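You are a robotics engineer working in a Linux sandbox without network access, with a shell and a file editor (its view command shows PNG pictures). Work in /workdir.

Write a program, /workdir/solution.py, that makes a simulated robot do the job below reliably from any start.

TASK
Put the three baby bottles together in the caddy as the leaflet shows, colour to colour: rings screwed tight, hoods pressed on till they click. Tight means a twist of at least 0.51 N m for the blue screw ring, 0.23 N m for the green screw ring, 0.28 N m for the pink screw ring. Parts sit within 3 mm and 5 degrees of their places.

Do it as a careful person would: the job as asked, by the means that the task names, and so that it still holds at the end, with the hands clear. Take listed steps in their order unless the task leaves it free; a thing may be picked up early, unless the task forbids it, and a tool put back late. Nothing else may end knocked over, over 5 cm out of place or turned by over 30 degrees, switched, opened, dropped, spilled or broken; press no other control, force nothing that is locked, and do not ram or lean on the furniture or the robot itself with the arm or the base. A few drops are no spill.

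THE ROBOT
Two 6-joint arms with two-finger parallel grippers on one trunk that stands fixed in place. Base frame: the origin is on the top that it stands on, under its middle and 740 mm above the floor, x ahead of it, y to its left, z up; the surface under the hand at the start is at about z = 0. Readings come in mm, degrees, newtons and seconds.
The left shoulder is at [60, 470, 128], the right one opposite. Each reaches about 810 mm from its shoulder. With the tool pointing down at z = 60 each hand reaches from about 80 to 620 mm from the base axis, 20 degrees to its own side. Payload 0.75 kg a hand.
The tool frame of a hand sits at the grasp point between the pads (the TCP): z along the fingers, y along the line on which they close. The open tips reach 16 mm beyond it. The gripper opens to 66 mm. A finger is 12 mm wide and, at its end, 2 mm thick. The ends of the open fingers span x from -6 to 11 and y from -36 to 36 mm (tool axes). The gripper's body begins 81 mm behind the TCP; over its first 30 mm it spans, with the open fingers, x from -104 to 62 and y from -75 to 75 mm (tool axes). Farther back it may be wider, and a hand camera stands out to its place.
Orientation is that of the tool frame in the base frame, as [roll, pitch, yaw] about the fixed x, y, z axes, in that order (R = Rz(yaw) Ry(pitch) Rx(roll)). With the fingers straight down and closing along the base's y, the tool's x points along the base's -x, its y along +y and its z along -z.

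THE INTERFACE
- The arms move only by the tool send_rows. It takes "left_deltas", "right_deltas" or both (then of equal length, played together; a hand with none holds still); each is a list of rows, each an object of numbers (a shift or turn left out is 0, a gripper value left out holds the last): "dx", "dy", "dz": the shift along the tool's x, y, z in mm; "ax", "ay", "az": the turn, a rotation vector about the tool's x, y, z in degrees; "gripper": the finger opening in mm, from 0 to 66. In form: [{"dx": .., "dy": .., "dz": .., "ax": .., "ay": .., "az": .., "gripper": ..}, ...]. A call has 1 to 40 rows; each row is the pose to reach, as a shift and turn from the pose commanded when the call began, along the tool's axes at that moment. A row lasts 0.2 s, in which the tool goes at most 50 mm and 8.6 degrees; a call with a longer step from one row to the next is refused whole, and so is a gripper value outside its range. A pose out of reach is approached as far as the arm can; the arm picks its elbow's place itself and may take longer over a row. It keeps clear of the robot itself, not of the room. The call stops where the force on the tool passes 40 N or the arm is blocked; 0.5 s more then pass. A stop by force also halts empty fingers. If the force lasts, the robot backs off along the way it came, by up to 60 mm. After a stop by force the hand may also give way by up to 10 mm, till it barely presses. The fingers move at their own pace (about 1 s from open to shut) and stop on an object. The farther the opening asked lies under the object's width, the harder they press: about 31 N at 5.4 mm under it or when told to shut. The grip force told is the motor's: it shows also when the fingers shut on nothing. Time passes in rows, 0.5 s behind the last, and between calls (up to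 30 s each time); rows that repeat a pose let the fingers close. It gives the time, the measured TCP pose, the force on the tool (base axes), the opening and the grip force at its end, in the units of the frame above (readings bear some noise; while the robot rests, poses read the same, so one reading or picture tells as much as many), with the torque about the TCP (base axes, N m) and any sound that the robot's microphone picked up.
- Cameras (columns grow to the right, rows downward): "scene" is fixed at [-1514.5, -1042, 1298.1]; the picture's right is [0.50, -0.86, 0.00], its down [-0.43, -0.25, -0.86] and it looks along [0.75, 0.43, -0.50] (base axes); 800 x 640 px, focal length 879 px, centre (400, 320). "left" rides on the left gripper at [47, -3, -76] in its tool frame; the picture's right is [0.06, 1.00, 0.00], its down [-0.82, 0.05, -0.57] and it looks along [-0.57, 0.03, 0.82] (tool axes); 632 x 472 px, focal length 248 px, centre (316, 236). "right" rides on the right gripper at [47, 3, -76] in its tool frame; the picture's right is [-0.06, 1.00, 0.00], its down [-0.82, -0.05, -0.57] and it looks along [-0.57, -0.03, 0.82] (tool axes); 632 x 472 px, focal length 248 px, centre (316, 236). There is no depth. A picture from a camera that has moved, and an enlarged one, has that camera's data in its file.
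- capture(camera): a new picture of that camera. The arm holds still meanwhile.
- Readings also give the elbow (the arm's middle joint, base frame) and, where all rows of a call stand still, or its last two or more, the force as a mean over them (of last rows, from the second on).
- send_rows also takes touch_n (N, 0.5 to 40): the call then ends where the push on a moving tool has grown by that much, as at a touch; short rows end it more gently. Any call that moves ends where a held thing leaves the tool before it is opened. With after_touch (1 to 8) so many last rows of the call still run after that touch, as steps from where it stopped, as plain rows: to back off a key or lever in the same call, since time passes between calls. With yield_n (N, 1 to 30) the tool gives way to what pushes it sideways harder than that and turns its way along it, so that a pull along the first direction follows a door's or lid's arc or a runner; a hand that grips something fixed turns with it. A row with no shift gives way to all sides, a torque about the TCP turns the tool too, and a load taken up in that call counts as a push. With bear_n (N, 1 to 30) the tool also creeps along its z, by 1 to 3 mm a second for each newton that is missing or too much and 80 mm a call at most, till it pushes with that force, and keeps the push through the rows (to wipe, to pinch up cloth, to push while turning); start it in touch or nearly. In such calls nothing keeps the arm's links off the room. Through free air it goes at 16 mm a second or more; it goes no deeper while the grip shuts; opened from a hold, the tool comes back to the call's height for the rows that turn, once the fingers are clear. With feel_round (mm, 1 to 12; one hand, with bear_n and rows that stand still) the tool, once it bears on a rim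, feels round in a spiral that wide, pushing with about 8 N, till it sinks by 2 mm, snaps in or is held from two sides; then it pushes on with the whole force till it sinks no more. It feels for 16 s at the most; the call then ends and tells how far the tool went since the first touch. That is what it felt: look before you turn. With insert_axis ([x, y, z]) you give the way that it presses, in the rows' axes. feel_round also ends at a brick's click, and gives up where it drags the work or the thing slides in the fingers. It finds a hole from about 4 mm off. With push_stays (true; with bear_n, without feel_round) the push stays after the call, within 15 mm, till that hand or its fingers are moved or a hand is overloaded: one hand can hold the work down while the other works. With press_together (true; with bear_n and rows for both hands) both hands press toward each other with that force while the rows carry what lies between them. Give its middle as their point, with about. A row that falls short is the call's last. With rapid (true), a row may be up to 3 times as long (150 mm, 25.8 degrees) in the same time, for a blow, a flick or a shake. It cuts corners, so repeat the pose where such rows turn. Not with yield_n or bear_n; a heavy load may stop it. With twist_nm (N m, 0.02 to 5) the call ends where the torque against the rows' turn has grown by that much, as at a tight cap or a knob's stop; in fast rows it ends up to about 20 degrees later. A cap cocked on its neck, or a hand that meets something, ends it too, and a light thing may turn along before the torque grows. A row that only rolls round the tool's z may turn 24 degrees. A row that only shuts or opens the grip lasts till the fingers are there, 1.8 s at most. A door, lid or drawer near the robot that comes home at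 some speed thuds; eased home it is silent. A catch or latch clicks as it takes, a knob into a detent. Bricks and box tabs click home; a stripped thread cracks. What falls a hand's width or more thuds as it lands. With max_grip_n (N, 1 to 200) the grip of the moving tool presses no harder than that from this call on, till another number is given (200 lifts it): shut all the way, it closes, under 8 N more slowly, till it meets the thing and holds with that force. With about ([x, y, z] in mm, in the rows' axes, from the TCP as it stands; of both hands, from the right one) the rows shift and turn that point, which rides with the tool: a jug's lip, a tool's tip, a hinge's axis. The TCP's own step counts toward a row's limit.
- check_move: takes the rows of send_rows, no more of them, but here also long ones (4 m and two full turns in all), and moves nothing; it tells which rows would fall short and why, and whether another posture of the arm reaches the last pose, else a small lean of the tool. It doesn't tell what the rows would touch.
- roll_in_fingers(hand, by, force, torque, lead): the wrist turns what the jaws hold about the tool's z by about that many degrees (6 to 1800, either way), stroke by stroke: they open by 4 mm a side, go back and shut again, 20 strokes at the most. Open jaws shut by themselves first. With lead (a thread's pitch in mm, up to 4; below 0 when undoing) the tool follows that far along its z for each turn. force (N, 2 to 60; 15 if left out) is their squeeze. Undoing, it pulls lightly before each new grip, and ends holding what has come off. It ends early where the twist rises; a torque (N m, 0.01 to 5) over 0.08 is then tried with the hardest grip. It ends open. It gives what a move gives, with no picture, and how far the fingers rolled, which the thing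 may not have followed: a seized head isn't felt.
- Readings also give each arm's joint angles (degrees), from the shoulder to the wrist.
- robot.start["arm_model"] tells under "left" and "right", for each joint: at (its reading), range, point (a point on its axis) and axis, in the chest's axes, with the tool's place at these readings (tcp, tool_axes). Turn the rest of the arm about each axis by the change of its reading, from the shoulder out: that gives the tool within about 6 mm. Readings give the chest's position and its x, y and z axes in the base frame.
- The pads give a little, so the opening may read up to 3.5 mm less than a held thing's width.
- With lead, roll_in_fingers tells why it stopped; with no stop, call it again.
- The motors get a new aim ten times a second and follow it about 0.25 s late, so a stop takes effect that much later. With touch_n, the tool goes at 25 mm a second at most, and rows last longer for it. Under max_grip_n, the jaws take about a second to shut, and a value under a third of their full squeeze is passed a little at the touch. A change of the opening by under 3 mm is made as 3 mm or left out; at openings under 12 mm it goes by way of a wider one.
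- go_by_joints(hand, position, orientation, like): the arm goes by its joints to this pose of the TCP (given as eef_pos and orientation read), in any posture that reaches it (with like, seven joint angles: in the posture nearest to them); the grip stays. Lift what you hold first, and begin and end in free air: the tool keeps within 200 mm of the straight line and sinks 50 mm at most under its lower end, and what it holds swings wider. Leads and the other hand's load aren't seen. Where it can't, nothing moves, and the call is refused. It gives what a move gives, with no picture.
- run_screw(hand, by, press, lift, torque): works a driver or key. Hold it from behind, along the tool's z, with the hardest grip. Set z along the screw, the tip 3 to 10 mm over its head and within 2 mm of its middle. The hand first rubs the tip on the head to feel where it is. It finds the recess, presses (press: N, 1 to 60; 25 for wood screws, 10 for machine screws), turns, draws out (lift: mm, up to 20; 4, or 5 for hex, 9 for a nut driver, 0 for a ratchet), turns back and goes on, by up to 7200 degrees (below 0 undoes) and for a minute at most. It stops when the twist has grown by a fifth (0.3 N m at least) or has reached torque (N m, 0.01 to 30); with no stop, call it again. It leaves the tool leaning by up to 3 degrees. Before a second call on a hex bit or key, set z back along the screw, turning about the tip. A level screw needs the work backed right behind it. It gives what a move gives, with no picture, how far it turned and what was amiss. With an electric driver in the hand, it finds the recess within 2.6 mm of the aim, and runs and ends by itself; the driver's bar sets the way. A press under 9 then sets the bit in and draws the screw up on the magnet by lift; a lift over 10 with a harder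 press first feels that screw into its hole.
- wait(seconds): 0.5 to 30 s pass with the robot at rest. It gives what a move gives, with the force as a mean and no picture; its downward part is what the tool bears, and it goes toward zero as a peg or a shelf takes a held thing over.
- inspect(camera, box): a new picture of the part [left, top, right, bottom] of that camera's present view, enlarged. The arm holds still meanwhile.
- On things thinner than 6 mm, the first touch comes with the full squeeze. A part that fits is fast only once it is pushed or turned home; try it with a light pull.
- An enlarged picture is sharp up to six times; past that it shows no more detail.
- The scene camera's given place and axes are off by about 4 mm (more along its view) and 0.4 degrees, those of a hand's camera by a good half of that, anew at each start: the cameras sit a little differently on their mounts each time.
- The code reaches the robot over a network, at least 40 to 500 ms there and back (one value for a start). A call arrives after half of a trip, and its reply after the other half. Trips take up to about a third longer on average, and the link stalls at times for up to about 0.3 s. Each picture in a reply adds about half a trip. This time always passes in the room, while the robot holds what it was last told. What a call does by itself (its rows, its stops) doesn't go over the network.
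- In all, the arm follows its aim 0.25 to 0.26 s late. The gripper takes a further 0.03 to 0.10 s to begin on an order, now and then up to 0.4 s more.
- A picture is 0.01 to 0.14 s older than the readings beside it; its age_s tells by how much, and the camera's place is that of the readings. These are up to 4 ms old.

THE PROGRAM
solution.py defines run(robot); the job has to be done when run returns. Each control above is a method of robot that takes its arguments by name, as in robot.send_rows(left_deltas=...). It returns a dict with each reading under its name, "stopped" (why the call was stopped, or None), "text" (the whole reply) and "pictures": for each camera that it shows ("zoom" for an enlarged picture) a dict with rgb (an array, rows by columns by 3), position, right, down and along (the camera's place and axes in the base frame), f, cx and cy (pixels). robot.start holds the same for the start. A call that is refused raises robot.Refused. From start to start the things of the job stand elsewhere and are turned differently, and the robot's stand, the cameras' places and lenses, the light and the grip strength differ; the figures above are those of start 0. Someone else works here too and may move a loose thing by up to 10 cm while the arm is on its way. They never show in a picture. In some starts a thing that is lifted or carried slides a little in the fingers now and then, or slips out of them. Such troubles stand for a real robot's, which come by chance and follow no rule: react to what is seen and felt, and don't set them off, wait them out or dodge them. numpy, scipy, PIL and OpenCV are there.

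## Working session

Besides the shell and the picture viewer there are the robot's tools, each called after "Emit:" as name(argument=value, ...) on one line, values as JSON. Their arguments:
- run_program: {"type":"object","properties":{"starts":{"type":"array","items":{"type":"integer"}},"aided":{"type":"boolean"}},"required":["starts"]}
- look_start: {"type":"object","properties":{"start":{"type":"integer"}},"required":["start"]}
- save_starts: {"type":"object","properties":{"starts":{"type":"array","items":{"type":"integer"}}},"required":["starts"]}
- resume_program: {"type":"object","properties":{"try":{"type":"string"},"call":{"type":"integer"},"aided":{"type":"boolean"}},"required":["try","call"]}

Start 0 reads:
time_s: 0.0
left_eef_pos: [334.6, 251.5, 217.4]
left_orientation: [179.6, -0.4, 180.0]
left_contact_force: [0.6, 0.1, 0.0]
left_torque: [-0.05, 0.0, -0.01]
left_finger_gap: 66.0
left_grasp_force: 0.1
left_joint angles: [38.5, -1.2, 0.0, 93.5, 0.0, 88.3, 38.4]
left_elbow: [101.9, 437.1, 429.2]
right_eef_pos: [348.1, -68.3, 215.0]
right_orientation: [-179.3, -0.4, -180.0]
right_contact_force: [1.0, 1.2, 1.3]
right_torque: [-0.01, 0.03, -0.03]
right_finger_gap: 66.0
right_grasp_force: 0.0
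right_joint angles: [54.4, 30.3, 0.0, 48.5, 0.0, 102.0, 54.3]
right_elbow: [177.8, -305.2, 357.0]
chest position: [-0.1, -0.0, 128.0]
chest axes: [[1.0, 0.0, 0.0], [0.0, 1.0, 0.0], [0.0, 0.0, 1.0]]
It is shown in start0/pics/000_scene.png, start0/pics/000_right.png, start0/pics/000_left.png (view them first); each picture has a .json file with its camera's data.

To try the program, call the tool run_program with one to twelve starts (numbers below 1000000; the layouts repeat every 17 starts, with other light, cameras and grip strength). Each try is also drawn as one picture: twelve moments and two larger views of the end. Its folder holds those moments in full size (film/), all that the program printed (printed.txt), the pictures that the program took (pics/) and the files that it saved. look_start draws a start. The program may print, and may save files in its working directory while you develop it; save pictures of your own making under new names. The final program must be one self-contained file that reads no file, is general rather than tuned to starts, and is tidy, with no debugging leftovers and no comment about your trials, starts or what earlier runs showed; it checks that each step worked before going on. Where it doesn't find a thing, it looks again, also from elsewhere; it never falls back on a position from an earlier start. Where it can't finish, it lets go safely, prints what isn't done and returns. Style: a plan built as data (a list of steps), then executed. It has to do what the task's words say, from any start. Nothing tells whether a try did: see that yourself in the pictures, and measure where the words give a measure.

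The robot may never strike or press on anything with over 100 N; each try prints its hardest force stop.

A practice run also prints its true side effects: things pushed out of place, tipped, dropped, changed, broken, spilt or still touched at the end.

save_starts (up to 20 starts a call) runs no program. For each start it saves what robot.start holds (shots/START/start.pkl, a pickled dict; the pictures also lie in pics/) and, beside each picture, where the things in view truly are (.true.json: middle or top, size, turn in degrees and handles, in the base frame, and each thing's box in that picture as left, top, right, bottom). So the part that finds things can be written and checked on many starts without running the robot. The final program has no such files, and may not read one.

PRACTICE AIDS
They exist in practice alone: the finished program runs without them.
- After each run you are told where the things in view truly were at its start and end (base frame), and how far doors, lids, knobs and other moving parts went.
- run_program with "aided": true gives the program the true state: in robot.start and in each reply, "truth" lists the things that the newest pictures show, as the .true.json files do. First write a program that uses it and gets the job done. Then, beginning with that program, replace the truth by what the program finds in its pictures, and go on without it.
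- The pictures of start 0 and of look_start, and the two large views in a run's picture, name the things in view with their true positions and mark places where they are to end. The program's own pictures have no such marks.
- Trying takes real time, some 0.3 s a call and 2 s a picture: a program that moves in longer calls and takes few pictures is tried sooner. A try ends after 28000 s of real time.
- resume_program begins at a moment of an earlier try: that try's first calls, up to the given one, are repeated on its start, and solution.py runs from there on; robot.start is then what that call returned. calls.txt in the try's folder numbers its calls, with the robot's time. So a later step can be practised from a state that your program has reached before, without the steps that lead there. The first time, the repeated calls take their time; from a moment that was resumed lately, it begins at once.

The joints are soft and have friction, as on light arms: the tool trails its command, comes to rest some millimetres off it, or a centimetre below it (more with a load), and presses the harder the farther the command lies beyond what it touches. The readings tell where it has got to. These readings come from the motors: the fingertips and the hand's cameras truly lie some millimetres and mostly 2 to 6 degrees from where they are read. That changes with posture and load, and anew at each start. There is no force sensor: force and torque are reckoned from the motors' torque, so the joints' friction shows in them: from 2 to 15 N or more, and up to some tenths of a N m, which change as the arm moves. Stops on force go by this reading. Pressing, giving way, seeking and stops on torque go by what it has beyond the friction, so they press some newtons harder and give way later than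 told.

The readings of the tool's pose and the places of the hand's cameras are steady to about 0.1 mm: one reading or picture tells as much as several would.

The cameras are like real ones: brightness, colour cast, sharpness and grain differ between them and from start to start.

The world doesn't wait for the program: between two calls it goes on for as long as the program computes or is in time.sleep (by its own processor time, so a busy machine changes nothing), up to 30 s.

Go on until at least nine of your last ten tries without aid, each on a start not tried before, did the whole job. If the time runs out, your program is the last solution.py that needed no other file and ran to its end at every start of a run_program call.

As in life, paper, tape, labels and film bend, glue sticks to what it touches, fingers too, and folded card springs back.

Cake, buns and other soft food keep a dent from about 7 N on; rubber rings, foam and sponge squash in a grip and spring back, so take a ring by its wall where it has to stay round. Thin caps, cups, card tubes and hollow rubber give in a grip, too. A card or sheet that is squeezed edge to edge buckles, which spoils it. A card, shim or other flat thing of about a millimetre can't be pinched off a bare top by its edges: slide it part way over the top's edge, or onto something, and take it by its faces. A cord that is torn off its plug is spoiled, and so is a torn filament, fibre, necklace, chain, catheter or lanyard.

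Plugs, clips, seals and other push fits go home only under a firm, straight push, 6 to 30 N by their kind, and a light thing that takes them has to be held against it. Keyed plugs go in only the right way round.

```bash
cd /workdir; ls -laR . | head -50; cat start0/pics/*.json; nproc; free -g; python3 -c "import cv2, scipy, numpy; print(cv2.__version__, scipy.__version__, numpy.__version__)"; python3 --version
```

```text
.:
total 16
drwxr-xr-x  4 agent agent 4096 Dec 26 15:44 .
drwxr-xr-x 22 root  root  4096 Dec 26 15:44 ..
drwxr-xr-x  2 agent agent 4096 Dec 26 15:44 pics
drwxr-xr-x  3 agent agent 4096 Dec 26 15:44 start0

./pics:
total 8
drwxr-xr-x 2 agent agent 4096 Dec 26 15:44 .
drwxr-xr-x 4 agent agent 4096 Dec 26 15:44 ..

./start0:
total 12
drwxr-xr-x 3 agent agent 4096 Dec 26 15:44 .
drwxr-xr-x 4 agent agent 4096 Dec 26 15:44 ..
drwxr-xr-x 2 agent agent 4096 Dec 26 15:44 pics

./start0/pics:
total 1560
drwxr-xr-x 2 agent agent   4096 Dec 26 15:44 .
drwxr-xr-x 3 agent agent   4096 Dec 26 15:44 ..
-rw-r--r-- 1 agent agent    192 Jan  1  1970 000_left.json
-rw-r--r-- 1 agent agent 421301 Jan  1  1970 000_left.png
-rw-r--r-- 1 agent agent    195 Jan  1  1970 000_right.json
-rw-r--r-- 1 agent agent 450195 Jan  1  1970 000_right.png
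-rw-r--r-- 1 agent agent    199 Jan  1  1970 000_scene.json
-rw-r--r-- 1 agent agent 701387 Jan  1  1970 000_scene.png
{"position": [288.8, 247.9, 293.7], "right": [-0.059, 0.9982, 0.0089], "down": [0.8203, 0.0434, 0.5703], "along": [0.569, 0.041, -0.8213], "f": 248.4, "cx": 316.0, "cy": 236.0, "age_s": 0.043}{"position": [300.4, -63.9, 290.5], "right": [0.06, 0.9981, -0.0112], "down": [0.8203, -0.0429, 0.5703], "along": [0.5689, -0.0434, -0.8213], "f": 248.4, "cx": 316.0, "cy": 236.0, "age_s": 0.035}{"position": [-1514.5, -1042.0, 1298.1], "right": [0.5022, -0.8647, 0.0], "down": [-0.4342, -0.2522, -0.8648], "along": [0.7478, 0.4343, -0.5022], "f": 879.2, "cx": 400.0, "cy": 320.0, "age_s": 0.08}2
               total        used        free      shared  buff/cache   available
Mem:               3           0           3           0           0           3
Swap:              0           0           0
4.12.0 1.16.1 2.3.5
Python 3.13.15
```

View /workdir/start0/pics/000_scene.png

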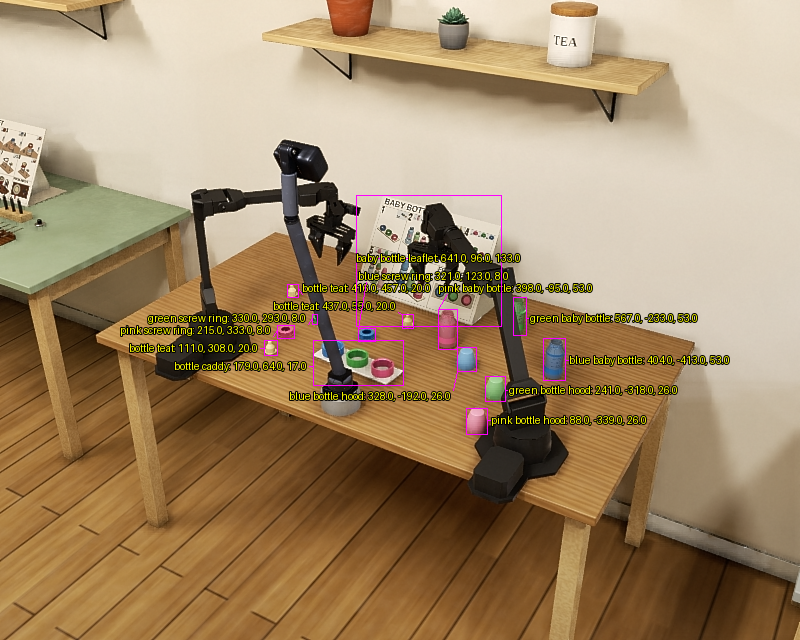

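View /workdir/start0/pics/000_right.png

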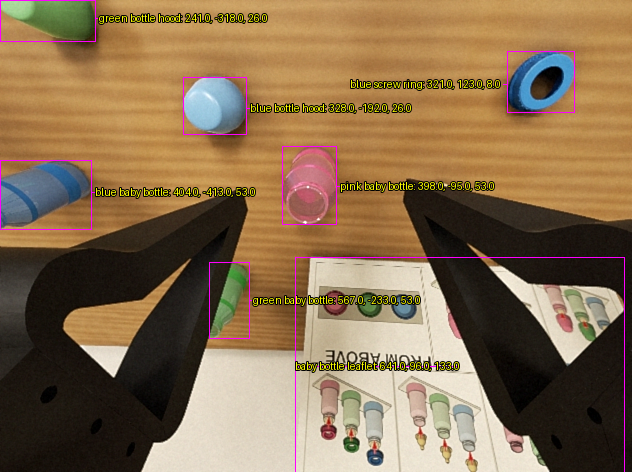

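View /workdir/start0/pics/000_left.png

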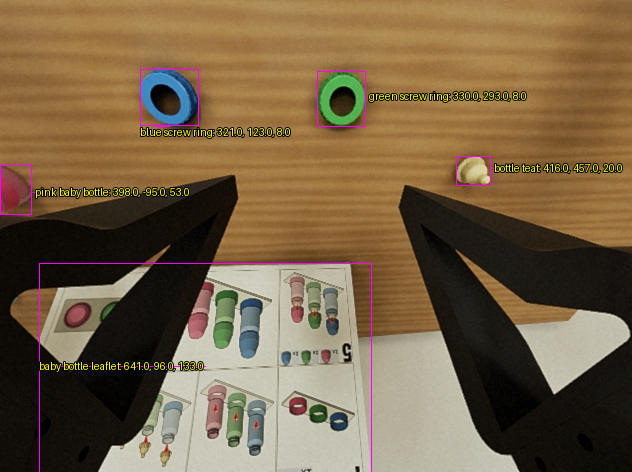

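Emit:
save_starts(starts=[0,1,2,3,4,5,6,7,8,9,10,11,12,13,14,15,16])

```text
shots/0: start.pkl, pics/000_scene.true.json, pics/000_right.true.json, pics/000_left.true.json
shots/1: start.pkl, pics/000_scene.true.json, pics/000_right.true.json, pics/000_left.true.json
shots/2: start.pkl, pics/000_scene.true.json, pics/000_right.true.json, pics/000_left.true.json
shots/3: start.pkl, pics/000_scene.true.json, pics/000_right.true.json, pics/000_left.true.json
shots/4: start.pkl, pics/000_scene.true.json, pics/000_right.true.json, pics/000_left.true.json
shots/5: start.pkl, pics/000_scene.true.json, pics/000_right.true.json, pics/000_left.true.json
shots/6: start.pkl, pics/000_scene.true.json, pics/000_right.true.json, pics/000_left.true.json
shots/7: start.pkl, pics/000_scene.true.json, pics/000_right.true.json, pics/000_left.true.json
shots/8: start.pkl, pics/000_scene.true.json, pics/000_right.true.json, pics/000_left.true.json
shots/9: start.pkl, pics/000_scene.true.json, pics/000_right.true.json, pics/000_left.true.json
shots/10: start.pkl, pics/000_scene.true.json, pics/000_right.true.json, pics/000_left.true.json
shots/11: start.pkl, pics/000_scene.true.json, pics/000_right.true.json, pics/000_left.true.json
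shots/12: start.pkl, pics/000_scene.true.json, pics/000_right.true.json, pics/000_left.true.json
shots/13: start.pkl, pics/000_scene.true.json, pics/000_right.true.json, pics/000_left.true.json
shots/14: start.pkl, pics/000_scene.true.json, pics/000_right.true.json, pics/000_left.true.json
shots/15: start.pkl, pics/000_scene.true.json, pics/000_right.true.json, pics/000_left.true.json
shots/16: start.pkl, pics/000_scene.true.json, pics/000_right.true.json, pics/000_left.true.json
```

```bash
cd /workdir; ls shots/0 shots/0/pics; cat shots/0/pics/000_scene.true.json; python3 -c "
import pickle
s=pickle.load(open('shots/0/start.pkl','rb'))
for k,v in s.items():
    if k=='pictures':
        for c,p in v.items(): print(c,{a:(b.shape if a=='rgb' else b) for a,b in p.items()})
    else: print(k,':',v)
"
```

```text
shots/0:
pics
start.pkl

shots/0/pics:
000_left.json
000_left.png
000_left.true.json
000_right.json
000_right.png
000_right.true.json
000_scene.json
000_scene.png
000_scene.true.json
{"time_s": 0.0, "things": [{"name": "bottle caddy", "centre": [179.0, 64.0, 17.0], "size": [250.0, 78.0, 34.0], "yaw": -94.0, "tilt": 0, "foot_top_z": [0.0, 34.0], "box": [313, 340, 403, 385]}, {"name": "blue baby bottle", "centre": [404.0, -413.0, 53.0], "size": [50.0, 50.0, 106.0], "yaw": -61.0, "tilt": 0, "foot_top_z": [0.0, 106.0], "box": [543, 338, 565, 380]}, {"name": "bottle teat", "centre": [111.0, 308.0, 20.0], "size": [34.0, 34.0, 39.0], "yaw": -172.0, "tilt": 0, "foot_top_z": [0.0, 39.0], "box": [264, 340, 277, 355]}, {"name": "green baby bottle", "centre": [567.0, -233.0, 53.0], "size": [50.0, 50.0, 106.0], "yaw": -55.0, "tilt": 0, "foot_top_z": [0.0, 106.0], "box": [513, 297, 526, 335]}, {"name": "bottle teat", "centre": [437.0, 55.0, 20.0], "size": [34.0, 34.0, 39.0], "yaw":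 -22.0, "tilt": 0, "foot_top_z": [0.0, 39.0], "box": [402, 314, 413, 328]}, {"name": "pink baby bottle", "centre": [398.0, -95.0, 53.0], "size": [50.0, 50.0, 106.0], "yaw": 84.0, "tilt": 0, "foot_top_z": [0.0, 106.0], "box": [438, 309, 457, 349]}, {"name": "bottle teat", "centre": [416.0, 457.0, 20.0], "size": [34.0, 34.0, 39.0], "yaw": 168.0, "tilt": 0, "foot_top_z": [0.0, 39.0], "box": [287, 284, 298, 297]}, {"name": "blue screw ring", "centre": [321.0, 123.0, 8.0], "size": [49.0, 49.0, 16.0], "yaw": -83.0, "tilt": 0, "foot_top_z": [0.0, 16.0], "box": [358, 328, 375, 341]}, {"name": "blue bottle hood", "centre": [328.0, -192.0, 26.0], "size": [51.0, 51.0, 51.0], "yaw": 133.0, "tilt": 0, "foot_top_z": [0.0, 51.0], "box": [457, 347, 476, 371]}, {"name": "green screw ring", "centre": [330.0, 293.0, 8.0], "size": [49.0, 49.0, 16.0], "yaw": 136.0, "tilt": 0, "foot_top_z": [0.0, 16.0], "box": [312, 314, 317, 324]}, {"name": "green bottle hood", "centre": [241.0, -318.0, 26.0], "size": [51.0, 51.0, 51.0], "yaw": 53.0, "tilt": 0, "foot_top_z": [0.0, 51.0], "box": [485, 376, 505, 401]}, {"name": "pink screw ring", "centre": [215.0, 333.0, 8.0], "size": [49.0, 49.0, 16.0], "yaw": -87.0, "tilt": 0, "foot_top_z": [0.0, 16.0], "box": [277, 325, 294, 338]}, {"name": "pink bottle hood", "centre": [88.0, -339.0, 26.0], "size": [51.0, 51.0, 51.0], "yaw": -56.0, "tilt": 0, "foot_top_z": [0.0, 51.0], "box": [466, 408, 487, 434]}, {"name": "baby bottle leaflet", "centre": [641.0, 96.0, 133.0], "size": [420.0, 193.0, 265.0], "yaw": -94.0, "tilt": 0, "foot_top_z": [0.0, 265.0], "box": [356, 195, 501, 326]}]}stopped : None
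text : time_s: 0.0
left_eef_pos: [334.6, 251.5, 217.4]
left_orientation: [179.6, -0.4, 180.0]
left_contact_force: [0.6, 0.1, 0.0]
left_torque: [-0.05, 0.0, -0.01]
left_finger_gap: 66.0
left_grasp_force: 0.1
left_joint angles: [38.5, -1.2, 0.0, 93.5, 0.0, 88.3, 38.4]
left_elbow: [101.9, 437.1, 429.2]
right_eef_pos: [348.1, -68.3, 215.0]
right_orientation: [-179.3, -0.4, -180.0]
right_contact_force: [1.0, 1.2, 1.3]
right_torque: [-0.01, 0.03, -0.03]
right_finger_gap: 66.0
right_grasp_force: 0.0
right_joint angles: [54.4, 30.3, 0.0, 48.5, 0.0, 102.0, 54.3]
right_elbow: [177.8, -305.2, 357.0]
chest position: [-0.1, -0.0, 128.0]
chest axes: [[1.0, 0.0, 0.0], [0.0, 1.0, 0.0], [0.0, 0.0, 1.0]]
time_s : 0.0
left_eef_pos : [334.6, 251.5, 217.4]
left_orientation : [179.6, -0.4, 180.0]
left_contact_force : [0.6, 0.1, 0.0]
left_torque : [-0.05, 0.0, -0.01]
left_finger_gap : 66.0
left_grasp_force : 0.1
left_joint angles : [38.5, -1.2, 0.0, 93.5, 0.0, 88.3, 38.4]
left_elbow : [101.9, 437.1, 429.2]
right_eef_pos : [348.1, -68.3, 215.0]
right_orientation : [-179.3, -0.4, -180.0]
right_contact_force : [1.0, 1.2, 1.3]
right_torque : [-0.01, 0.03, -0.03]
right_finger_gap : 66.0
right_grasp_force : 0.0
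right_joint angles : [54.4, 30.3, 0.0, 48.5, 0.0, 102.0, 54.3]
right_elbow : [177.8, -305.2, 357.0]
chest position : [-0.1, -0.0, 128.0]
chest axes : [[1.0, 0.0, 0.0], [0.0, 1.0, 0.0], [0.0, 0.0, 1.0]]
scene {'position': array([-1514.5, -1042. ,  1298.1]), 'right': array([ 0.5022, -0.8647,  0.    ]), 'down': array([-0.4342, -0.2522, -0.8648]), 'along': array([ 0.7478,  0.4343, -0.5022]), 'f': 879.2, 'cx': 400.0, 'cy': 320.0, 'age_s': 0.08, 'rgb': (640, 800, 3)}
right {'position': array([300.4, -63.9, 290.5]), 'right': array([ 0.06  ,  0.9981, -0.0112]), 'down': array([ 0.8203, -0.0429,  0.5703]), 'along': array([ 0.5689, -0.0434, -0.8213]), 'f': 248.4, 'cx': 316.0, 'cy': 236.0, 'age_s': 0.035, 'rgb': (472, 632, 3)}
left {'position': array([288.8, 247.9, 293.7]), 'right': array([-0.059 ,  0.9982,  0.0089]), 'down': array([0.8203, 0.0434, 0.5703]), 'along': array([ 0.569 ,  0.041 , -0.8213]), 'f': 248.4, 'cx': 316.0, 'cy': 236.0, 'age_s': 0.043, 'rgb': (472, 632, 3)}
arm_model : {'left': {'at': [38.52, -1.2, 0.0, 93.51, -0.03, 88.33, 38.44], 'range': [[-175.0, 175.0], [-104.0, 70.0], [0.0, 0.0], [2.0, 178.0], [-175.0, 175.0], [-105.0, 126.0], [-175.0, 175.0]], 'point': [[60.0, 470.0, -48.0], [60.0, 470.0, 0.0], [60.0, 470.0, 0.0], [101.7, 436.8, 301.2], [258.0, 312.4, 293.2], [336.2, 250.2, 289.1], [335.3, 250.9, 184.4]], 'axis': [[0.0, 0.0, -1.0], [0.6227, 0.7824, 0.0], [0.0, 0.0, 0.0], [0.6227, 0.7824, 0.0], [-0.7818, 0.6222, 0.0402], [0.6228, 0.7824, 0.0005], [0.0084, -0.0073, 0.9999]], 'slides': [False, False, False, False, False, False, False], 'tcp': [334.6, 251.6, 89.4], 'tool_axes': [[-1.0, 0.0006, 0.0076], [0.0006, 1.0, 0.0073], [-0.0076, 0.0073, -0.9999]]}, 'right': {'at': [54.37, 30.34, 0.0, 48.55, -0.03, 101.96, 54.32], 'range': [[-175.0, 175.0], [-104.0, 70.0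], [0.0, 0.0], [2.0, 178.0], [-175.0, 175.0], [-105.0, 126.0], [-175.0, 175.0]], 'point': [[60.0, -470.0, -48.0], [60.0, -470.0, 0.0], [60.0, -470.0, 0.0], [178.2, -305.1, 228.9], [292.5, -145.5, 267.4], [349.7, -65.8, 286.7], [348.8, -67.1, 182.0]], 'axis': [[0.0, 0.0, 1.0], [-0.8128, 0.5825, 0.0], [0.0, 0.0, 0.0], [-0.8128, 0.5825, 0.0], [0.5716, 0.7976, 0.1928], [-0.8128, 0.5826, -0.0004], [-0.0082, -0.0122, -0.9999]], 'slides': [False, False, False, False, False, False, False], 'tcp': [348.1, -68.2, 87.0], 'tool_axes': [[-1.0, 0.0, 0.0075], [-0.0001, 0.9999, -0.0122], [-0.0075, -0.0122, -0.9999]]}}
```

Emit:
look_start(start=1)

```text
time_s: 0.0
left_eef_pos: [289.7, 21.7, 259.1]
left_orientation: [179.3, -0.3, 179.9]
left_contact_force: [-0.9, 0.6, -0.5]
left_torque: [-0.07, -0.01, 0.02]
left_finger_gap: 66.0
left_grasp_force: 0.1
left_joint angles: [62.9, 42.2, 0.0, 18.2, 0.0, 120.4, 62.7]
left_elbow: [172.0, 252.0, 309.9]
right_eef_pos: [313.7, -276.9, 257.7]
right_orientation: [-179.6, -0.5, -179.9]
right_contact_force: [-0.4, 0.7, 0.7]
right_torque: [-0.04, -0.02, -0.01]
right_finger_gap: 66.0
right_grasp_force: 0.1
right_joint angles: [37.3, -7.1, 0.0, 92.5, 0.0, 95.3, 37.2]
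right_elbow: [77.2, -456.8, 432.8]
chest position: [0.0, 0.1, 127.9]
chest axes: [[1.0, 0.0, 0.0], [0.0, 1.0, 0.0], [0.0, 0.0, 1.0]]
pictures: runs/002_start1/pics/000_scene.png, runs/002_start1/pics/000_right.png, runs/002_start1/pics/000_left.png
```

View /workdir/runs/002_start1/pics/000_scene.png

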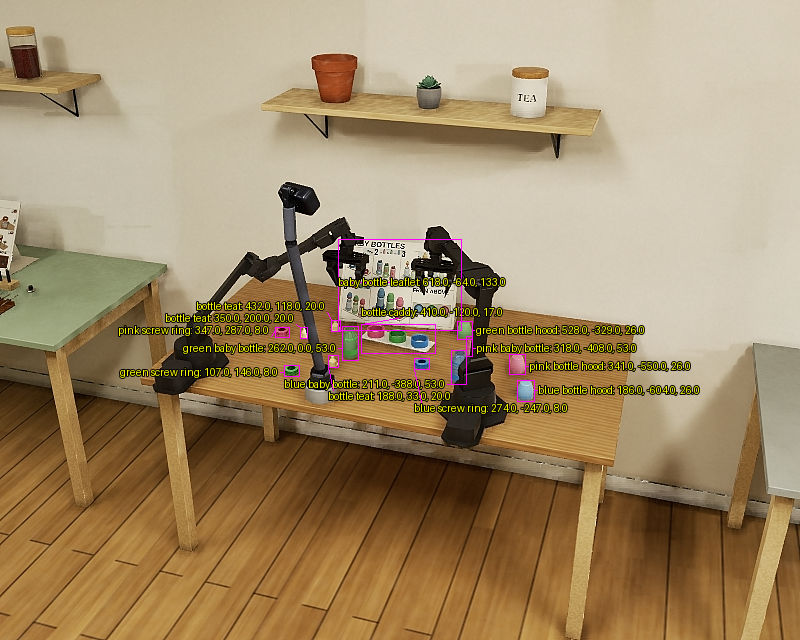

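```bash
cd /workdir; cat > truth.py <<'E'
import json,glob,pickle
def things(s):
    out={}
    for c in ['scene','left','right']:
        for t in json.load(open(f'shots/{s}/pics/000_{c}.true.json'))['things']:
            out[(t['name'],tuple(t['centre']))]=t
    return list(out.values())
if __name__=='__main__':
  for s in range(17):
    T=things(s)
    st=pickle.load(open(f'shots/{s}/start.pkl','rb'))
    print('==',s,len(T),'L',st['left_eef_pos'],'R',st['right_eef_pos'],'cam',st['pictures']['scene']['position'],st['pictures']['scene']['f'],st['pictures']['left']['f'],st['pictures']['right']['f'])
    print('  ', '; '.join(f"{t['name'].replace('baby ','').replace('screw ','').replace('bottle hood','hood').replace('bottle teat','teat')} {int(t['centre'][0])},{int(t['centre'][1])}"+(f" yaw {t['yaw']} {t['size']}" if 'caddy' in t['name'] or 'leaf' in t['name'] else '')+(f" TILT{t['tilt']}" if t['tilt'] else '') for t in sorted(T,key=lambda t:t['name'].split()[-1])))
    print('  ',set((t['name'].split()[-1],tuple(t['size']),t['foot_top_z'][0]) for t in T if 'caddy' not in t['name'] and 'leaf' not in t['name']))
E
python3 truth.py
```

```text
== 0 14 L [334.6, 251.5, 217.4] R [348.1, -68.3, 215.0] cam [-1514.5 -1042.   1298.1] 879.2 248.4 248.4
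   blue bottle 404,-413; green bottle 567,-233; pink bottle 398,-95; bottle caddy 179,64 yaw -94.0 [250.0, 78.0, 34.0]; blue hood 328,-192; green hood 241,-318; pink hood 88,-339; bottle leaflet 641,96 yaw -94.0 [420.0, 193.0, 265.0]; blue ring 321,123; green ring 330,293; pink ring 215,333; teat 111,308; teat 437,55; teat 416,457
   {('bottle', (50.0, 50.0, 106.0), 0.0), ('hood', (51.0, 51.0, 51.0), 0.0), ('teat', (34.0, 34.0, 39.0), 0.0), ('ring', (49.0, 49.0, 16.0), 0.0)}
== 1 14 L [289.7, 21.7, 259.1] R [313.7, -276.9, 257.7] cam [-2160.   -918.5  1437.7] 879.2 248.4 248.4
   blue bottle 211,-388; green bottle 262,0; pink bottle 318,-408; bottle caddy 410,-120 yaw 82.0 [250.0, 78.0, 34.0]; blue hood 186,-604; green hood 528,-329; pink hood 341,-550; bottle leaflet 618,-64 yaw -83.0 [420.0, 193.0, 265.0]; blue ring 274,-247; green ring 107,146; pink ring 347,287; teat 350,200; teat 432,118; teat 188,33
   {('bottle', (50.0, 50.0, 106.0), 0.0), ('hood', (51.0, 51.0, 51.0), 0.0), ('teat', (34.0, 34.0, 39.0), 0.0), ('ring', (49.0, 49.0, 16.0), 0.0)}
== 2 14 L [335.6, 113.9, 216.1] R [324.3, -143.1, 249.6] cam [-1394.2 -1473.7  1339. ] 879.2 248.4 248.4
   blue bottle 68,-242; green bottle 293,-240; pink bottle 380,-363; bottle caddy 329,-37 yaw -89.0 [250.0, 78.0, 34.0]; blue hood 211,37; green hood 315,-468; pink hood 172,-257; bottle leaflet 621,75 yaw -96.0 [420.0, 193.0, 265.0]; blue ring 436,10; green ring 390,170; pink ring 212,126; teat 422,284; teat 303,145; teat 243,321
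   {('bottle', (50.0, 50.0, 106.0), 0.0), ('hood', (51.0, 51.0, 51.0), 0.0), ('teat', (34.0, 34.0, 39.0), 0.0), ('ring', (49.0, 49.0, 16.0), 0.0)}
== 3 14 L [326.6, 137.2, 216.0] R [342.3, -90.4, 215.2] cam [-98.6  -1.3 645.1] 313.6 248.4 248.4
   blue bottle 278,-378; green bottle 383,-159; pink bottle 52,-313; bottle caddy 273,-8 yaw -1.0 [250.0, 78.0, 34.0]; blue hood 289,-166; green hood 365,-418; pink hood 565,-250; bottle leaflet 611,34 yaw -93.0 [420.0, 193.0, 265.0]; blue ring 417,101; green ring 284,135; pink ring 328,219; teat 429,282; teat 219,300; teat 175,386
   {('bottle', (50.0, 50.0, 106.0), 0.0), ('hood', (51.0, 51.0, 51.0), 0.0), ('teat', (34.0, 34.0, 39.0), 0.0), ('ring', (49.0, 49.0, 16.0), 0.0)}
== 4 14 L [311.2, 279.4, 307.2] R [289.4, -11.7, 214.5] cam [-2139.1 -1180.1  1475.9] 879.2 248.4 248.4
   blue bottle 147,-326; green bottle 152,-87; pink bottle 490,-343; bottle caddy 331,24 yaw 106.0 [250.0, 78.0, 34.0]; blue hood 413,-214; green hood 302,-164; pink hood 272,-244; bottle leaflet 554,125 yaw -88.0 [420.0, 193.0, 265.0]; blue ring 224,227; green ring 280,494; pink ring 204,124; teat 344,334; teat 477,420; teat 312,245
   {('bottle', (50.0, 50.0, 106.0), 0.0), ('hood', (51.0, 51.0, 51.0), 0.0), ('teat', (34.0, 34.0, 39.0), 0.0), ('ring', (49.0, 49.0, 16.0), 0.0)}
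== 5 13 L [378.0, 179.4, 215.1] R [335.9, -112.0, 214.5] cam [-2601.4 -1514.8  1200.4] 879.2 248.4 248.4
   blue bottle 443,-196; green bottle 381,-305; pink bottle 383,-416; bottle caddy 326,41 yaw -92.0 [250.0, 78.0, 34.0]; blue hood 229,-108; green hood 180,-191; pink hood 293,-210; bottle leaflet 621,123 yaw -100.0 [420.0, 193.0, 265.0]; green ring 442,78; pink ring 425,314; teat 213,8; teat 279,407; teat 358,469
   {('bottle', (50.0, 50.0, 106.0), 0.0), ('hood', (51.0, 51.0, 51.0), 0.0), ('teat', (34.0, 34.0, 39.0), 0.0), ('ring', (49.0, 49.0, 16.0), 0.0)}
== 6 14 L [375.0, 185.4, 216.3] R [342.3, -91.4, 242.9] cam [-95.4   3.4 646.2] 314.1 248.4 248.4
   blue bottle 288,-187; green bottle 322,-86; pink bottle 230,-85; bottle caddy 195,26 yaw -13.0 [250.0, 78.0, 34.0]; blue hood 197,143; green hood 152,-266; pink hood 108,-149; bottle leaflet 575,49 yaw -101.0 [420.0, 193.0, 265.0]; blue ring 344,363; green ring 369,124; pink ring 287,169; teat 97,305; teat 432,434; teat 115,141
   {('bottle', (50.0, 50.0, 106.0), 0.0), ('hood', (51.0, 51.0, 51.0), 0.0), ('teat', (34.0, 34.0, 39.0), 0.0), ('ring', (49.0, 49.0, 16.0), 0.0)}
== 7 14 L [351.3, 46.2, 213.0] R [349.6, -339.9, 312.4] cam [-96.4 -17.9 649.3] 349.5 248.4 248.4
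   blue bottle 273,-349; green bottle 382,-330; pink bottle 309,-522; bottle caddy 318,-127 yaw -98.0 [250.0, 78.0, 34.0]; blue hood 434,-480; green hood 224,-466; pink hood 69,-232; bottle leaflet 622,-141 yaw -85.0 [420.0, 193.0, 265.0]; blue ring 252,187; green ring 159,-11; pink ring 449,172; teat 202,-137; teat 436,-170; teat 217,272
   {('bottle', (50.0, 50.0, 106.0), 0.0), ('hood', (51.0, 51.0, 51.0), 0.0), ('teat', (34.0, 34.0, 39.0), 0.0), ('ring', (49.0, 49.0, 16.0), 0.0)}
== 8 14 L [307.3, 176.5, 271.5] R [396.5, -470.1, 269.1] cam [-92.2  -0.7 651.1] 364.6 248.4 248.4
   blue bottle 186,-220; green bottle 377,-104; pink bottle 157,-364; bottle caddy 191,-36 yaw 21.0 [250.0, 78.0, 34.0]; blue hood 210,164; green hood 306,-291; pink hood 506,-252; bottle leaflet 608,52 yaw -84.0 [420.0, 193.0, 265.0]; blue ring 303,288; green ring 212,296; pink ring 407,214; teat 399,19; teat 377,528; teat 223,390
   {('bottle', (50.0, 50.0, 106.0), 0.0), ('hood', (51.0, 51.0, 51.0), 0.0), ('teat', (34.0, 34.0, 39.0), 0.0), ('ring', (49.0, 49.0, 16.0), 0.0)}
== 9 14 L [325.0, 141.4, 268.6] R [335.7, -112.8, 215.1] cam [-1371.7 -1056.9  1507.5] 879.2 248.4 248.4
   blue bottle 427,-244; green bottle 130,-202; pink bottle 245,-244; bottle caddy 327,-43 yaw -93.0 [250.0, 78.0, 34.0]; blue hood 175,-81; green hood 213,-458; pink hood 515,-369; bottle leaflet 580,-39 yaw -89.0 [420.0, 193.0, 265.0]; blue ring 361,301; green ring 104,271; pink ring 295,142; teat 340,215; teat 216,15; teat 407,417
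   {('bottle', (50.0, 50.0, 106.0), 0.0), ('hood', (51.0, 51.0, 51.0), 0.0), ('teat', (34.0, 34.0, 39.0), 0.0), ('ring', (49.0, 49.0, 16.0), 0.0)}
== 10 14 L [282.3, 68.1, 267.2] R [399.6, -259.0, 216.4] cam [-1503.5  -942.1  1580.6] 879.2 248.4 248.4
   blue bottle 280,-212; green bottle 271,-361; pink bottle 352,-364; bottle caddy 272,-91 yaw -176.0 [250.0, 78.0, 34.0]; blue hood 377,39; green hood 499,-263; pink hood 59,-131; bottle leaflet 577,89 yaw -99.0 [420.0, 193.0, 265.0]; blue ring 318,353; green ring 114,234; pink ring 141,348; teat 304,37; teat 217,257; teat 345,280
   {('bottle', (50.0, 50.0, 106.0), 0.0), ('hood', (51.0, 51.0, 51.0), 0.0), ('teat', (34.0, 34.0, 39.0), 0.0), ('ring', (49.0, 49.0, 16.0), 0.0)}
== 11 13 L [304.6, 181.1, 288.7] R [326.8, -137.1, 216.7] cam [-2404.5  -671.7  1471.1] 879.2 248.4 248.4
   blue bottle 97,-64; green bottle 332,183; pink bottle 450,-261; bottle caddy 323,-52 yaw 95.0 [250.0, 78.0, 34.0]; blue hood 50,-269; green hood 453,-367; pink hood 235,-338; bottle leaflet 614,137 yaw -91.0 [420.0, 193.0, 265.0]; blue ring 101,300; green ring 419,419; pink ring 409,320; teat 291,297; teat 411,36
   {('bottle', (50.0, 50.0, 106.0), 0.0), ('hood', (51.0, 51.0, 51.0), 0.0), ('teat', (34.0, 34.0, 39.0), 0.0), ('ring', (49.0, 49.0, 16.0), 0.0)}
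== 12 13 L [352.1, 38.6, 213.9] R [395.4, -469.8, 210.2] cam [-1317.7 -2409.9  1414.5] 879.2 248.4 248.4
   blue bottle 429,-331; green bottle 330,-265; pink bottle 240,-346; bottle caddy 265,-31 yaw 172.0 [250.0, 78.0, 34.0]; blue hood 344,-173; green hood 193,-468; pink hood 367,-470; bottle leaflet 632,2 yaw -84.0 [420.0, 193.0, 265.0]; blue ring 326,84; green ring 439,235; pink ring 240,286; teat 454,394; teat 202,108
   {('bottle', (50.0, 50.0, 106.0), 0.0), ('hood', (51.0, 51.0, 51.0), 0.0), ('teat', (34.0, 34.0, 39.0), 0.0), ('ring', (49.0, 49.0, 16.0), 0.0)}
== 13 14 L [328.7, 299.2, 295.9] R [289.9, -4.1, 214.4] cam [-1951.3  -847.5  1490.7] 879.2 248.4 248.4
   blue bottle 283,-308; green bottle 263,-187; pink bottle 511,-331; bottle caddy 204,47 yaw -21.0 [250.0, 78.0, 34.0]; blue hood 357,-121; green hood 122,-274; pink hood 430,41; bottle leaflet 605,73 yaw -90.0 [420.0, 193.0, 265.0]; blue ring 414,131; green ring 236,198; pink ring 427,211; teat 162,235; teat 239,344; teat 353,456
   {('bottle', (50.0, 50.0, 106.0), 0.0), ('hood', (51.0, 51.0, 51.0), 0.0), ('teat', (34.0, 34.0, 39.0), 0.0), ('ring', (49.0, 49.0, 16.0), 0.0)}
== 14 14 L [348.3, 64.0, 214.1] R [339.6, -244.0, 216.6] cam [-92.6 -12.5 651.8] 411.3 248.4 248.4
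   blue bottle 330,-273; green bottle 176,-80; pink bottle 435,-298; bottle caddy 332,-25 yaw -94.0 [250.0, 78.0, 34.0]; blue hood 229,-277; green hood 364,-540; pink hood 346,-369; bottle leaflet 602,36 yaw -94.0 [420.0, 193.0, 265.0]; blue ring 397,216; green ring 432,102; pink ring 418,372; teat 256,233; teat 197,5; teat 230,109
   {('bottle', (50.0, 50.0, 106.0), 0.0), ('hood', (51.0, 51.0, 51.0), 0.0), ('teat', (34.0, 34.0, 39.0), 0.0), ('ring', (49.0, 49.0, 16.0), 0.0)}
== 15 14 L [351.4, 46.2, 215.2] R [271.6, -227.7, 334.2] cam [-1233.7 -1141.8  1409. ] 879.2 248.4 248.4
   blue bottle 172,-347; green bottle 410,-313; pink bottle 364,-496; bottle caddy 362,-118 yaw 144.0 [250.0, 78.0, 34.0]; blue hood 565,-385; green hood 269,-444; pink hood 161,-211; bottle leaflet 634,-71 yaw -84.0 [420.0, 193.0, 265.0]; blue ring 248,97; green ring 185,-60; pink ring 73,-68; teat 400,104; teat 345,241; teat 549,214
   {('bottle', (50.0, 50.0, 106.0), 0.0), ('hood', (51.0, 51.0, 51.0), 0.0), ('teat', (34.0, 34.0, 39.0), 0.0), ('ring', (49.0, 49.0, 16.0), 0.0)}
== 16 14 L [286.4, 49.1, 269.9] R [343.6, -334.0, 293.5] cam [-97.8 -28.  651.6] 377.9 248.4 248.4
   blue bottle 38,-271; green bottle 324,-304; pink bottle 374,-493; bottle caddy 307,-118 yaw 101.0 [250.0, 78.0, 34.0]; blue hood 202,-622; green hood 310,-398; pink hood 420,-409; bottle leaflet 608,-204 yaw -92.0 [420.0, 193.0, 265.0]; blue ring 440,-24; green ring 373,134; pink ring 67,-89; teat 456,154; teat 190,-206; teat 312,223
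   {('bottle', (50.0, 50.0, 106.0), 0.0), ('hood', (51.0, 51.0, 51.0), 0.0), ('teat', (34.0, 34.0, 39.0), 0.0), ('ring', (49.0, 49.0, 16.0), 0.0)}
```

```bash
cd /workdir; python3 -c "
import cv2,numpy as np
ims=[cv2.imread(f'shots/{s}/pics/000_scene.png') for s in [3,6,7,14]]
print([i.shape for i in ims])
cv2.imwrite('pics/a.png',np.vstack([np.hstack(ims[:2]),np.hstack(ims[2:])]))
"
cat > solution.py <<'E'
import numpy as np
def run(robot):
    print(dir(robot))
    for t in robot.start['truth']: print(t)
    r=robot.inspect(camera='scene',box=[250,60,560,260])
    print(r['text'])
    print({k:(v if k!='rgb' else v.shape) for k,v in r['pictures']['zoom'].items()})
    r=robot.capture(camera='left')
    print(r['text'])
    print(r.keys())
E
```

```text
[(640, 800, 3), (640, 800, 3), (640, 800, 3), (640, 800, 3)]
```

View /workdir/pics/a.png

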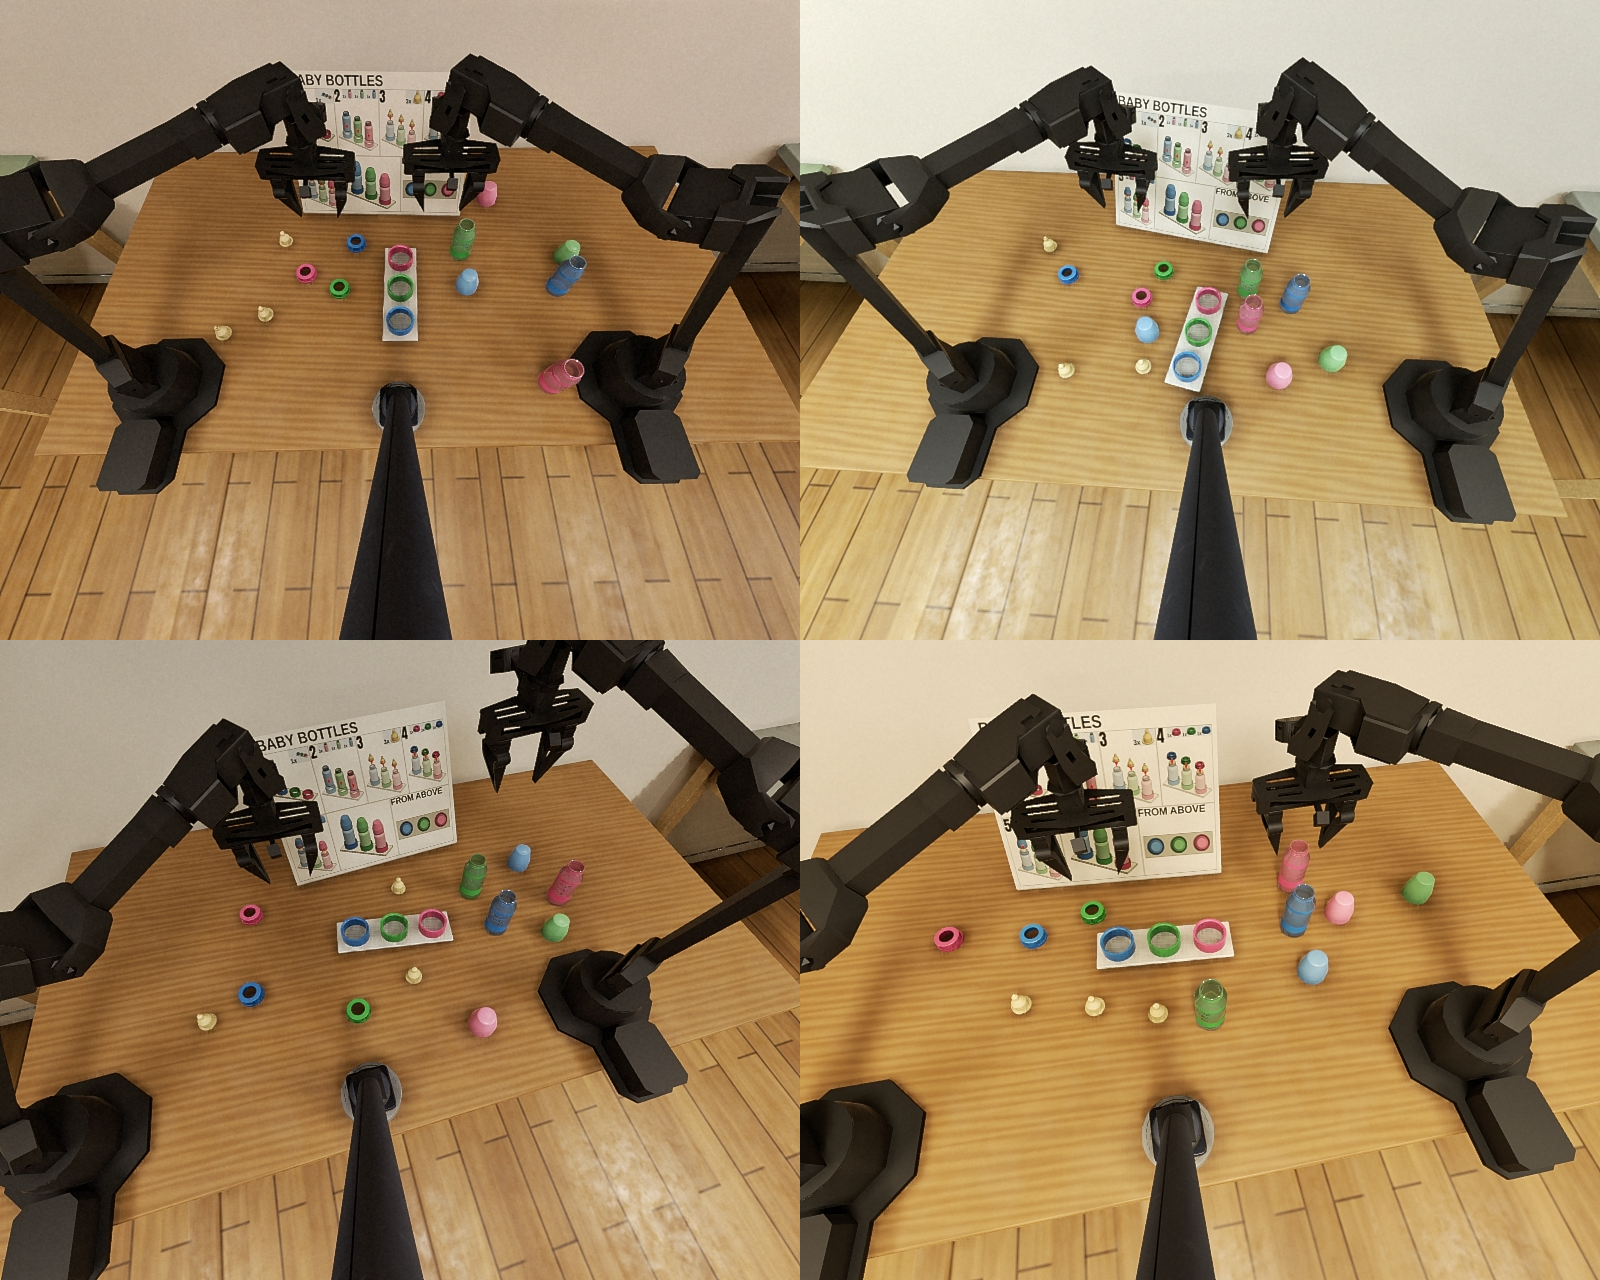

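```bash
cd /workdir; cat > solution.py <<'E'
import numpy as np, time
from scipy.spatial.transform import Rotation as Rot
def run(robot):
    print(dir(robot))
    for t in robot.start['truth']: print(t)
    def rows(dx,dy,dz,n=10): return [dict(dx=dx*(i+1)/n,dy=dy*(i+1)/n,dz=dz*(i+1)/n) for i in range(n)]
    r=robot.send_rows(left_deltas=rows(0,300,-50),right_deltas=rows(0,-150,-50))
    print(r['text'])
    print(r.keys(), r['pictures'].keys())
    r=robot.inspect(camera='scene',box=[160,50,440,260])
    print(r['text'])
    print({k:(v if k!='rgb' else v.shape) for k,v in r['pictures']['zoom'].items()})
    r=robot.inspect(camera='scene',box=[200,240,440,400])
    r=robot.inspect(camera='scene',box=[420,180,660,380])
    r=robot.capture(camera='left')
    print(r['text'])
    print(r.keys())
E
```

```text
(no output)
```

Emit:
run_program(starts=[14], aided=true)

```text
start 14: the program ran to its end; ended at 4 s after 5 calls; force stops 0; side effects: none; picture: runs/003_start14/film.png
truly, at the start (base frame, mm): bottle caddy middle [332.0, -25.0, 17.0], turned -94.0 degrees; blue baby bottle middle [330.0, -273.0, 53.0], turned 10.0 degrees; bottle teat middle [256.0, 233.0, 20.0], turned -163.0 degrees; green baby bottle middle [176.0, -80.0, 53.0], turned -137.0 degrees; bottle teat middle [197.0, 5.0, 20.0], turned 69.0 degrees; pink baby bottle middle [435.0, -298.0, 53.0], turned -64.0 degrees; bottle teat middle [230.0, 109.0, 20.0], turned -54.0 degrees; blue screw ring middle [397.0, 216.0, 8.0], turned 137.0 degrees; blue bottle hood middle [229.0, -277.0, 26.0], turned -165.0 degrees; green screw ring middle [432.0, 102.0, 8.0], turned 38.0 degrees; green bottle hood middle [364.0, -540.0, 26.0], turned -125.0 degrees; pink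 screw ring middle [418.0, 372.0, 8.0], turned -166.0 degrees; pink bottle hood middle [346.0, -369.0, 26.0], turned 48.0 degrees; baby bottle leaflet middle [602.0, 36.0, 133.0], turned -94.0 degrees
truly, at the end (base frame, mm): bottle caddy middle [332.0, -25.0, 17.0], turned -94.0 degrees; blue baby bottle middle [330.0, -273.0, 53.0], turned 10.0 degrees; bottle teat middle [256.0, 233.0, 20.0], turned -163.0 degrees; green baby bottle middle [176.0, -80.0, 53.0], turned -137.0 degrees; bottle teat middle [197.0, 5.0, 20.0], turned 69.0 degrees; pink baby bottle middle [435.0, -298.0, 53.0], turned -64.0 degrees; bottle teat middle [230.0, 109.0, 20.0], turned -54.0 degrees; blue screw ring middle [397.0, 216.0, 8.0], turned 137.0 degrees; blue bottle hood middle [229.0, -277.0, 26.0], turned -165.0 degrees; green screw ring middle [432.0, 102.0, 8.0], turned 38.0 degrees; green bottle hood middle [364.0, -540.0, 26.0], turned -125.0 degrees; pink screw ring middle [418.0, 372.0, 8.0], turned -166.0 degrees; pink bottle hood middle [346.0, -369.0, 26.0], turned 48.0 degrees; baby bottle leaflet middle [602.0, 36.0, 133.0], turned -94.0 degrees
165.0, 'tilt': 0, 'foot_top_z': [0.0, 51.0]}
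{'name': 'green screw ring', 'centre': [432.0, 102.0, 8.0], 'size': [49.0, 49.0, 16.0], 'yaw': 38.0, 'tilt': 0, 'foot_top_z': [0.0, 16.0]}
{'name': 'green bottle hood', 'centre': [364.0, -540.0, 26.0], 'size': [51.0, 51.0, 51.0], 'yaw': -125.0, 'tilt': 0, 'foot_top_z': [0.0, 51.0]}
{'name': 'pink screw ring', 'centre': [418.0, 372.0, 8.0], 'size': [49.0, 49.0, 16.0], 'yaw': -166.0, 'tilt': 0, 'foot_top_z': [0.0, 16.0]}
{'name': 'pink bottle hood', 'centre': [346.0, -369.0, 26.0], 'size': [51.0, 51.0, 51.0], 'yaw': 48.0, 'tilt': 0, 'foot_top_z': [0.0, 51.0]}
{'name': 'baby bottle leaflet', 'centre': [602.0, 36.0, 133.0], 'size': [420.0, 193.0, 265.0], 'yaw': -94.0, 'tilt': 0, 'foot_top_z': [0.0, 265.0]}
time_s: 2.7
left_eef_pos: [352.4, 360.6, 263.4]
left_orientation: [179.9, -1.0, 179.9]
left_contact_force: [11.4, -4.8, 4.9]
left_torque: [-0.07, -0.33, 0.01]
left_finger_gap: 65.9
left_grasp_force: 0.1
left_joint angles: [20.3, -8.0, 0.0, 92.4, 0.3, 96.7, 20.2]
left_elbow: [76.0, 464.0, 433.1]
right_eef_pos: [343.2, -391.8, 262.5]
right_orientation: [-180.0, -1.1, 180.0]
right_contact_force: [7.3, 3.0, 0.0]
right_torque: [0.07, -0.3, -0.03]
right_finger_gap: 65.9
right_grasp_force: 0.1
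right_joint angles: [15.3, -11.4, 0.0, 96.0, 0.3, 96.5, 15.2]
right_elbow: [59.1, -470.0, 434.1]
left joints allow a turn about the tool's z of: [190.0, -150.0]
right joints allow a turn about the tool's z of: [160.0, -190.0]
chest position: [-0.2, -0.2, 128.2]
chest axes: [[1.0, 0.0, 0.0], [0.0, 1.0, 0.0], [0.0, 0.0, 1.0]]
head pan, tilt: [-10.5, 58.9]
dict_keys(['stopped', 'text', 'time_s', 'left_eef_pos', 'left_orientation', 'left_contact_force', 'left_torque', 'left_finger_gap', 'left_grasp_force', 'left_joint angles', 'left_elbow', 'right_eef_pos', 'right_orientation', 'right_contact_force', 'right_torque', 'right_finger_gap', 'right_grasp_force', 'right_joint angles', 'right_elbow', "left joints allow a turn about the tool's z of", "right joints allow a turn about the tool's z of", 'chest position', 'chest axes', 'head pan, tilt', 'truth', 'pictures']) dict_keys([])
2.86 times; it has an f, cx and cy of its own
{'position': array([-92.6, -12.4, 651.8]), 'right': array([-0.1822, -0.9833,  0.    ]), 'down': array([-0.8417,  0.156 , -0.517 ]), 'along': array([ 0.5083, -0.0942, -0.856 ]), 'f': 1175.0, 'cx': 685.7, 'cy': 791.4, 'age_s': 0.08, 'rgb': (640, 800, 3)}
taken
dict_keys(['stopped', 'text', 'taken', 'truth', 'pictures'])
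```

```bash
cd /workdir; ls -R runs/003_start14; head -c 1500 runs/003_start14/printed.txt; cat runs/003_start14/calls.txt
```

```text
runs/003_start14:
calls.txt
film
film.png
pics
printed.txt
solution.py

runs/003_start14/film:
00_0s.png
01_0s.png
02_0s.png
03_0s.png
04_0s.png
05_0s.png
06_4s.png
07_4s.png
08_4s.png
09_4s.png
10_4s.png
11_4s.png

runs/003_start14/pics:
000_left.json
000_left.png
000_right.json
000_right.png
000_scene.json
000_scene.png
002_zoom.json
002_zoom.png
003_zoom.json
003_zoom.png
004_zoom.json
004_zoom.png
005_left.json
005_left.png
['Refused', '__class__', '__delattr__', '__dict__', '__dir__', '__doc__', '__eq__', '__firstlineno__', '__format__', '__ge__', '__getattr__', '__getattribute__', '__getstate__', '__gt__', '__hash__', '__init__', '__init_subclass__', '__le__', '__lt__', '__module__', '__ne__', '__new__', '__reduce__', '__reduce_ex__', '__repr__', '__setattr__', '__sizeof__', '__static_attributes__', '__str__', '__subclasshook__', '__weakref__', '_answer', '_n', 'start']
{'name': 'bottle caddy', 'centre': [332.0, -25.0, 17.0], 'size': [250.0, 78.0, 34.0], 'yaw': -94.0, 'tilt': 0, 'foot_top_z': [0.0, 34.0]}
{'name': 'blue baby bottle', 'centre': [330.0, -273.0, 53.0], 'size': [50.0, 50.0, 106.0], 'yaw': 10.0, 'tilt': 0, 'foot_top_z': [0.0, 106.0]}
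{'name': 'bottle teat', 'centre': [256.0, 233.0, 20.0], 'size': [34.0, 34.0, 39.0], 'yaw': -163.0, 'tilt': 0, 'foot_top_z': [0.0, 39.0]}
{'name': 'green baby bottle', 'centre': [176.0, -80.0, 53.0], 'size': [50.0, 50.0, 106.0], 'yaw': -137.0, 'tilt': 0, 'foot_top_z': [0.0, 106.0]}
{'name': 'bottle teat', 'centre': [197.0, 5.0, 20.0], 'size': [34.0, 34.0, 39.0], 'yaw': 69.0, 'tilt': 0, 'foot_top_z': [0.0, 39.0]}
{'name': 'pink baby bottle', 'centre': [435.0, -298.0, 53.0], 'size': [50.0, 50.0, 106.0], 'yaw': -64.0, 'tilt': 0, 'foot_top_z': [0.0, 106.0]}
{'name': 'bottle teat', 'centre': [230.0, 109.0, 20.0], 'size': [34.0, 34.0, 39.0], 'yaw': -54.0, 'tilt': 0, 'foot_top_z': [0.0, 39.0]}
{'name': 'blue screw ring', 'centre': [397.0, 216.0, 8.0], 'size': 1 2.7 s send_rows
2 2.9 s inspect
3 3.2 s inspect
4 3.5 s inspect
5 3.8 s capture
```

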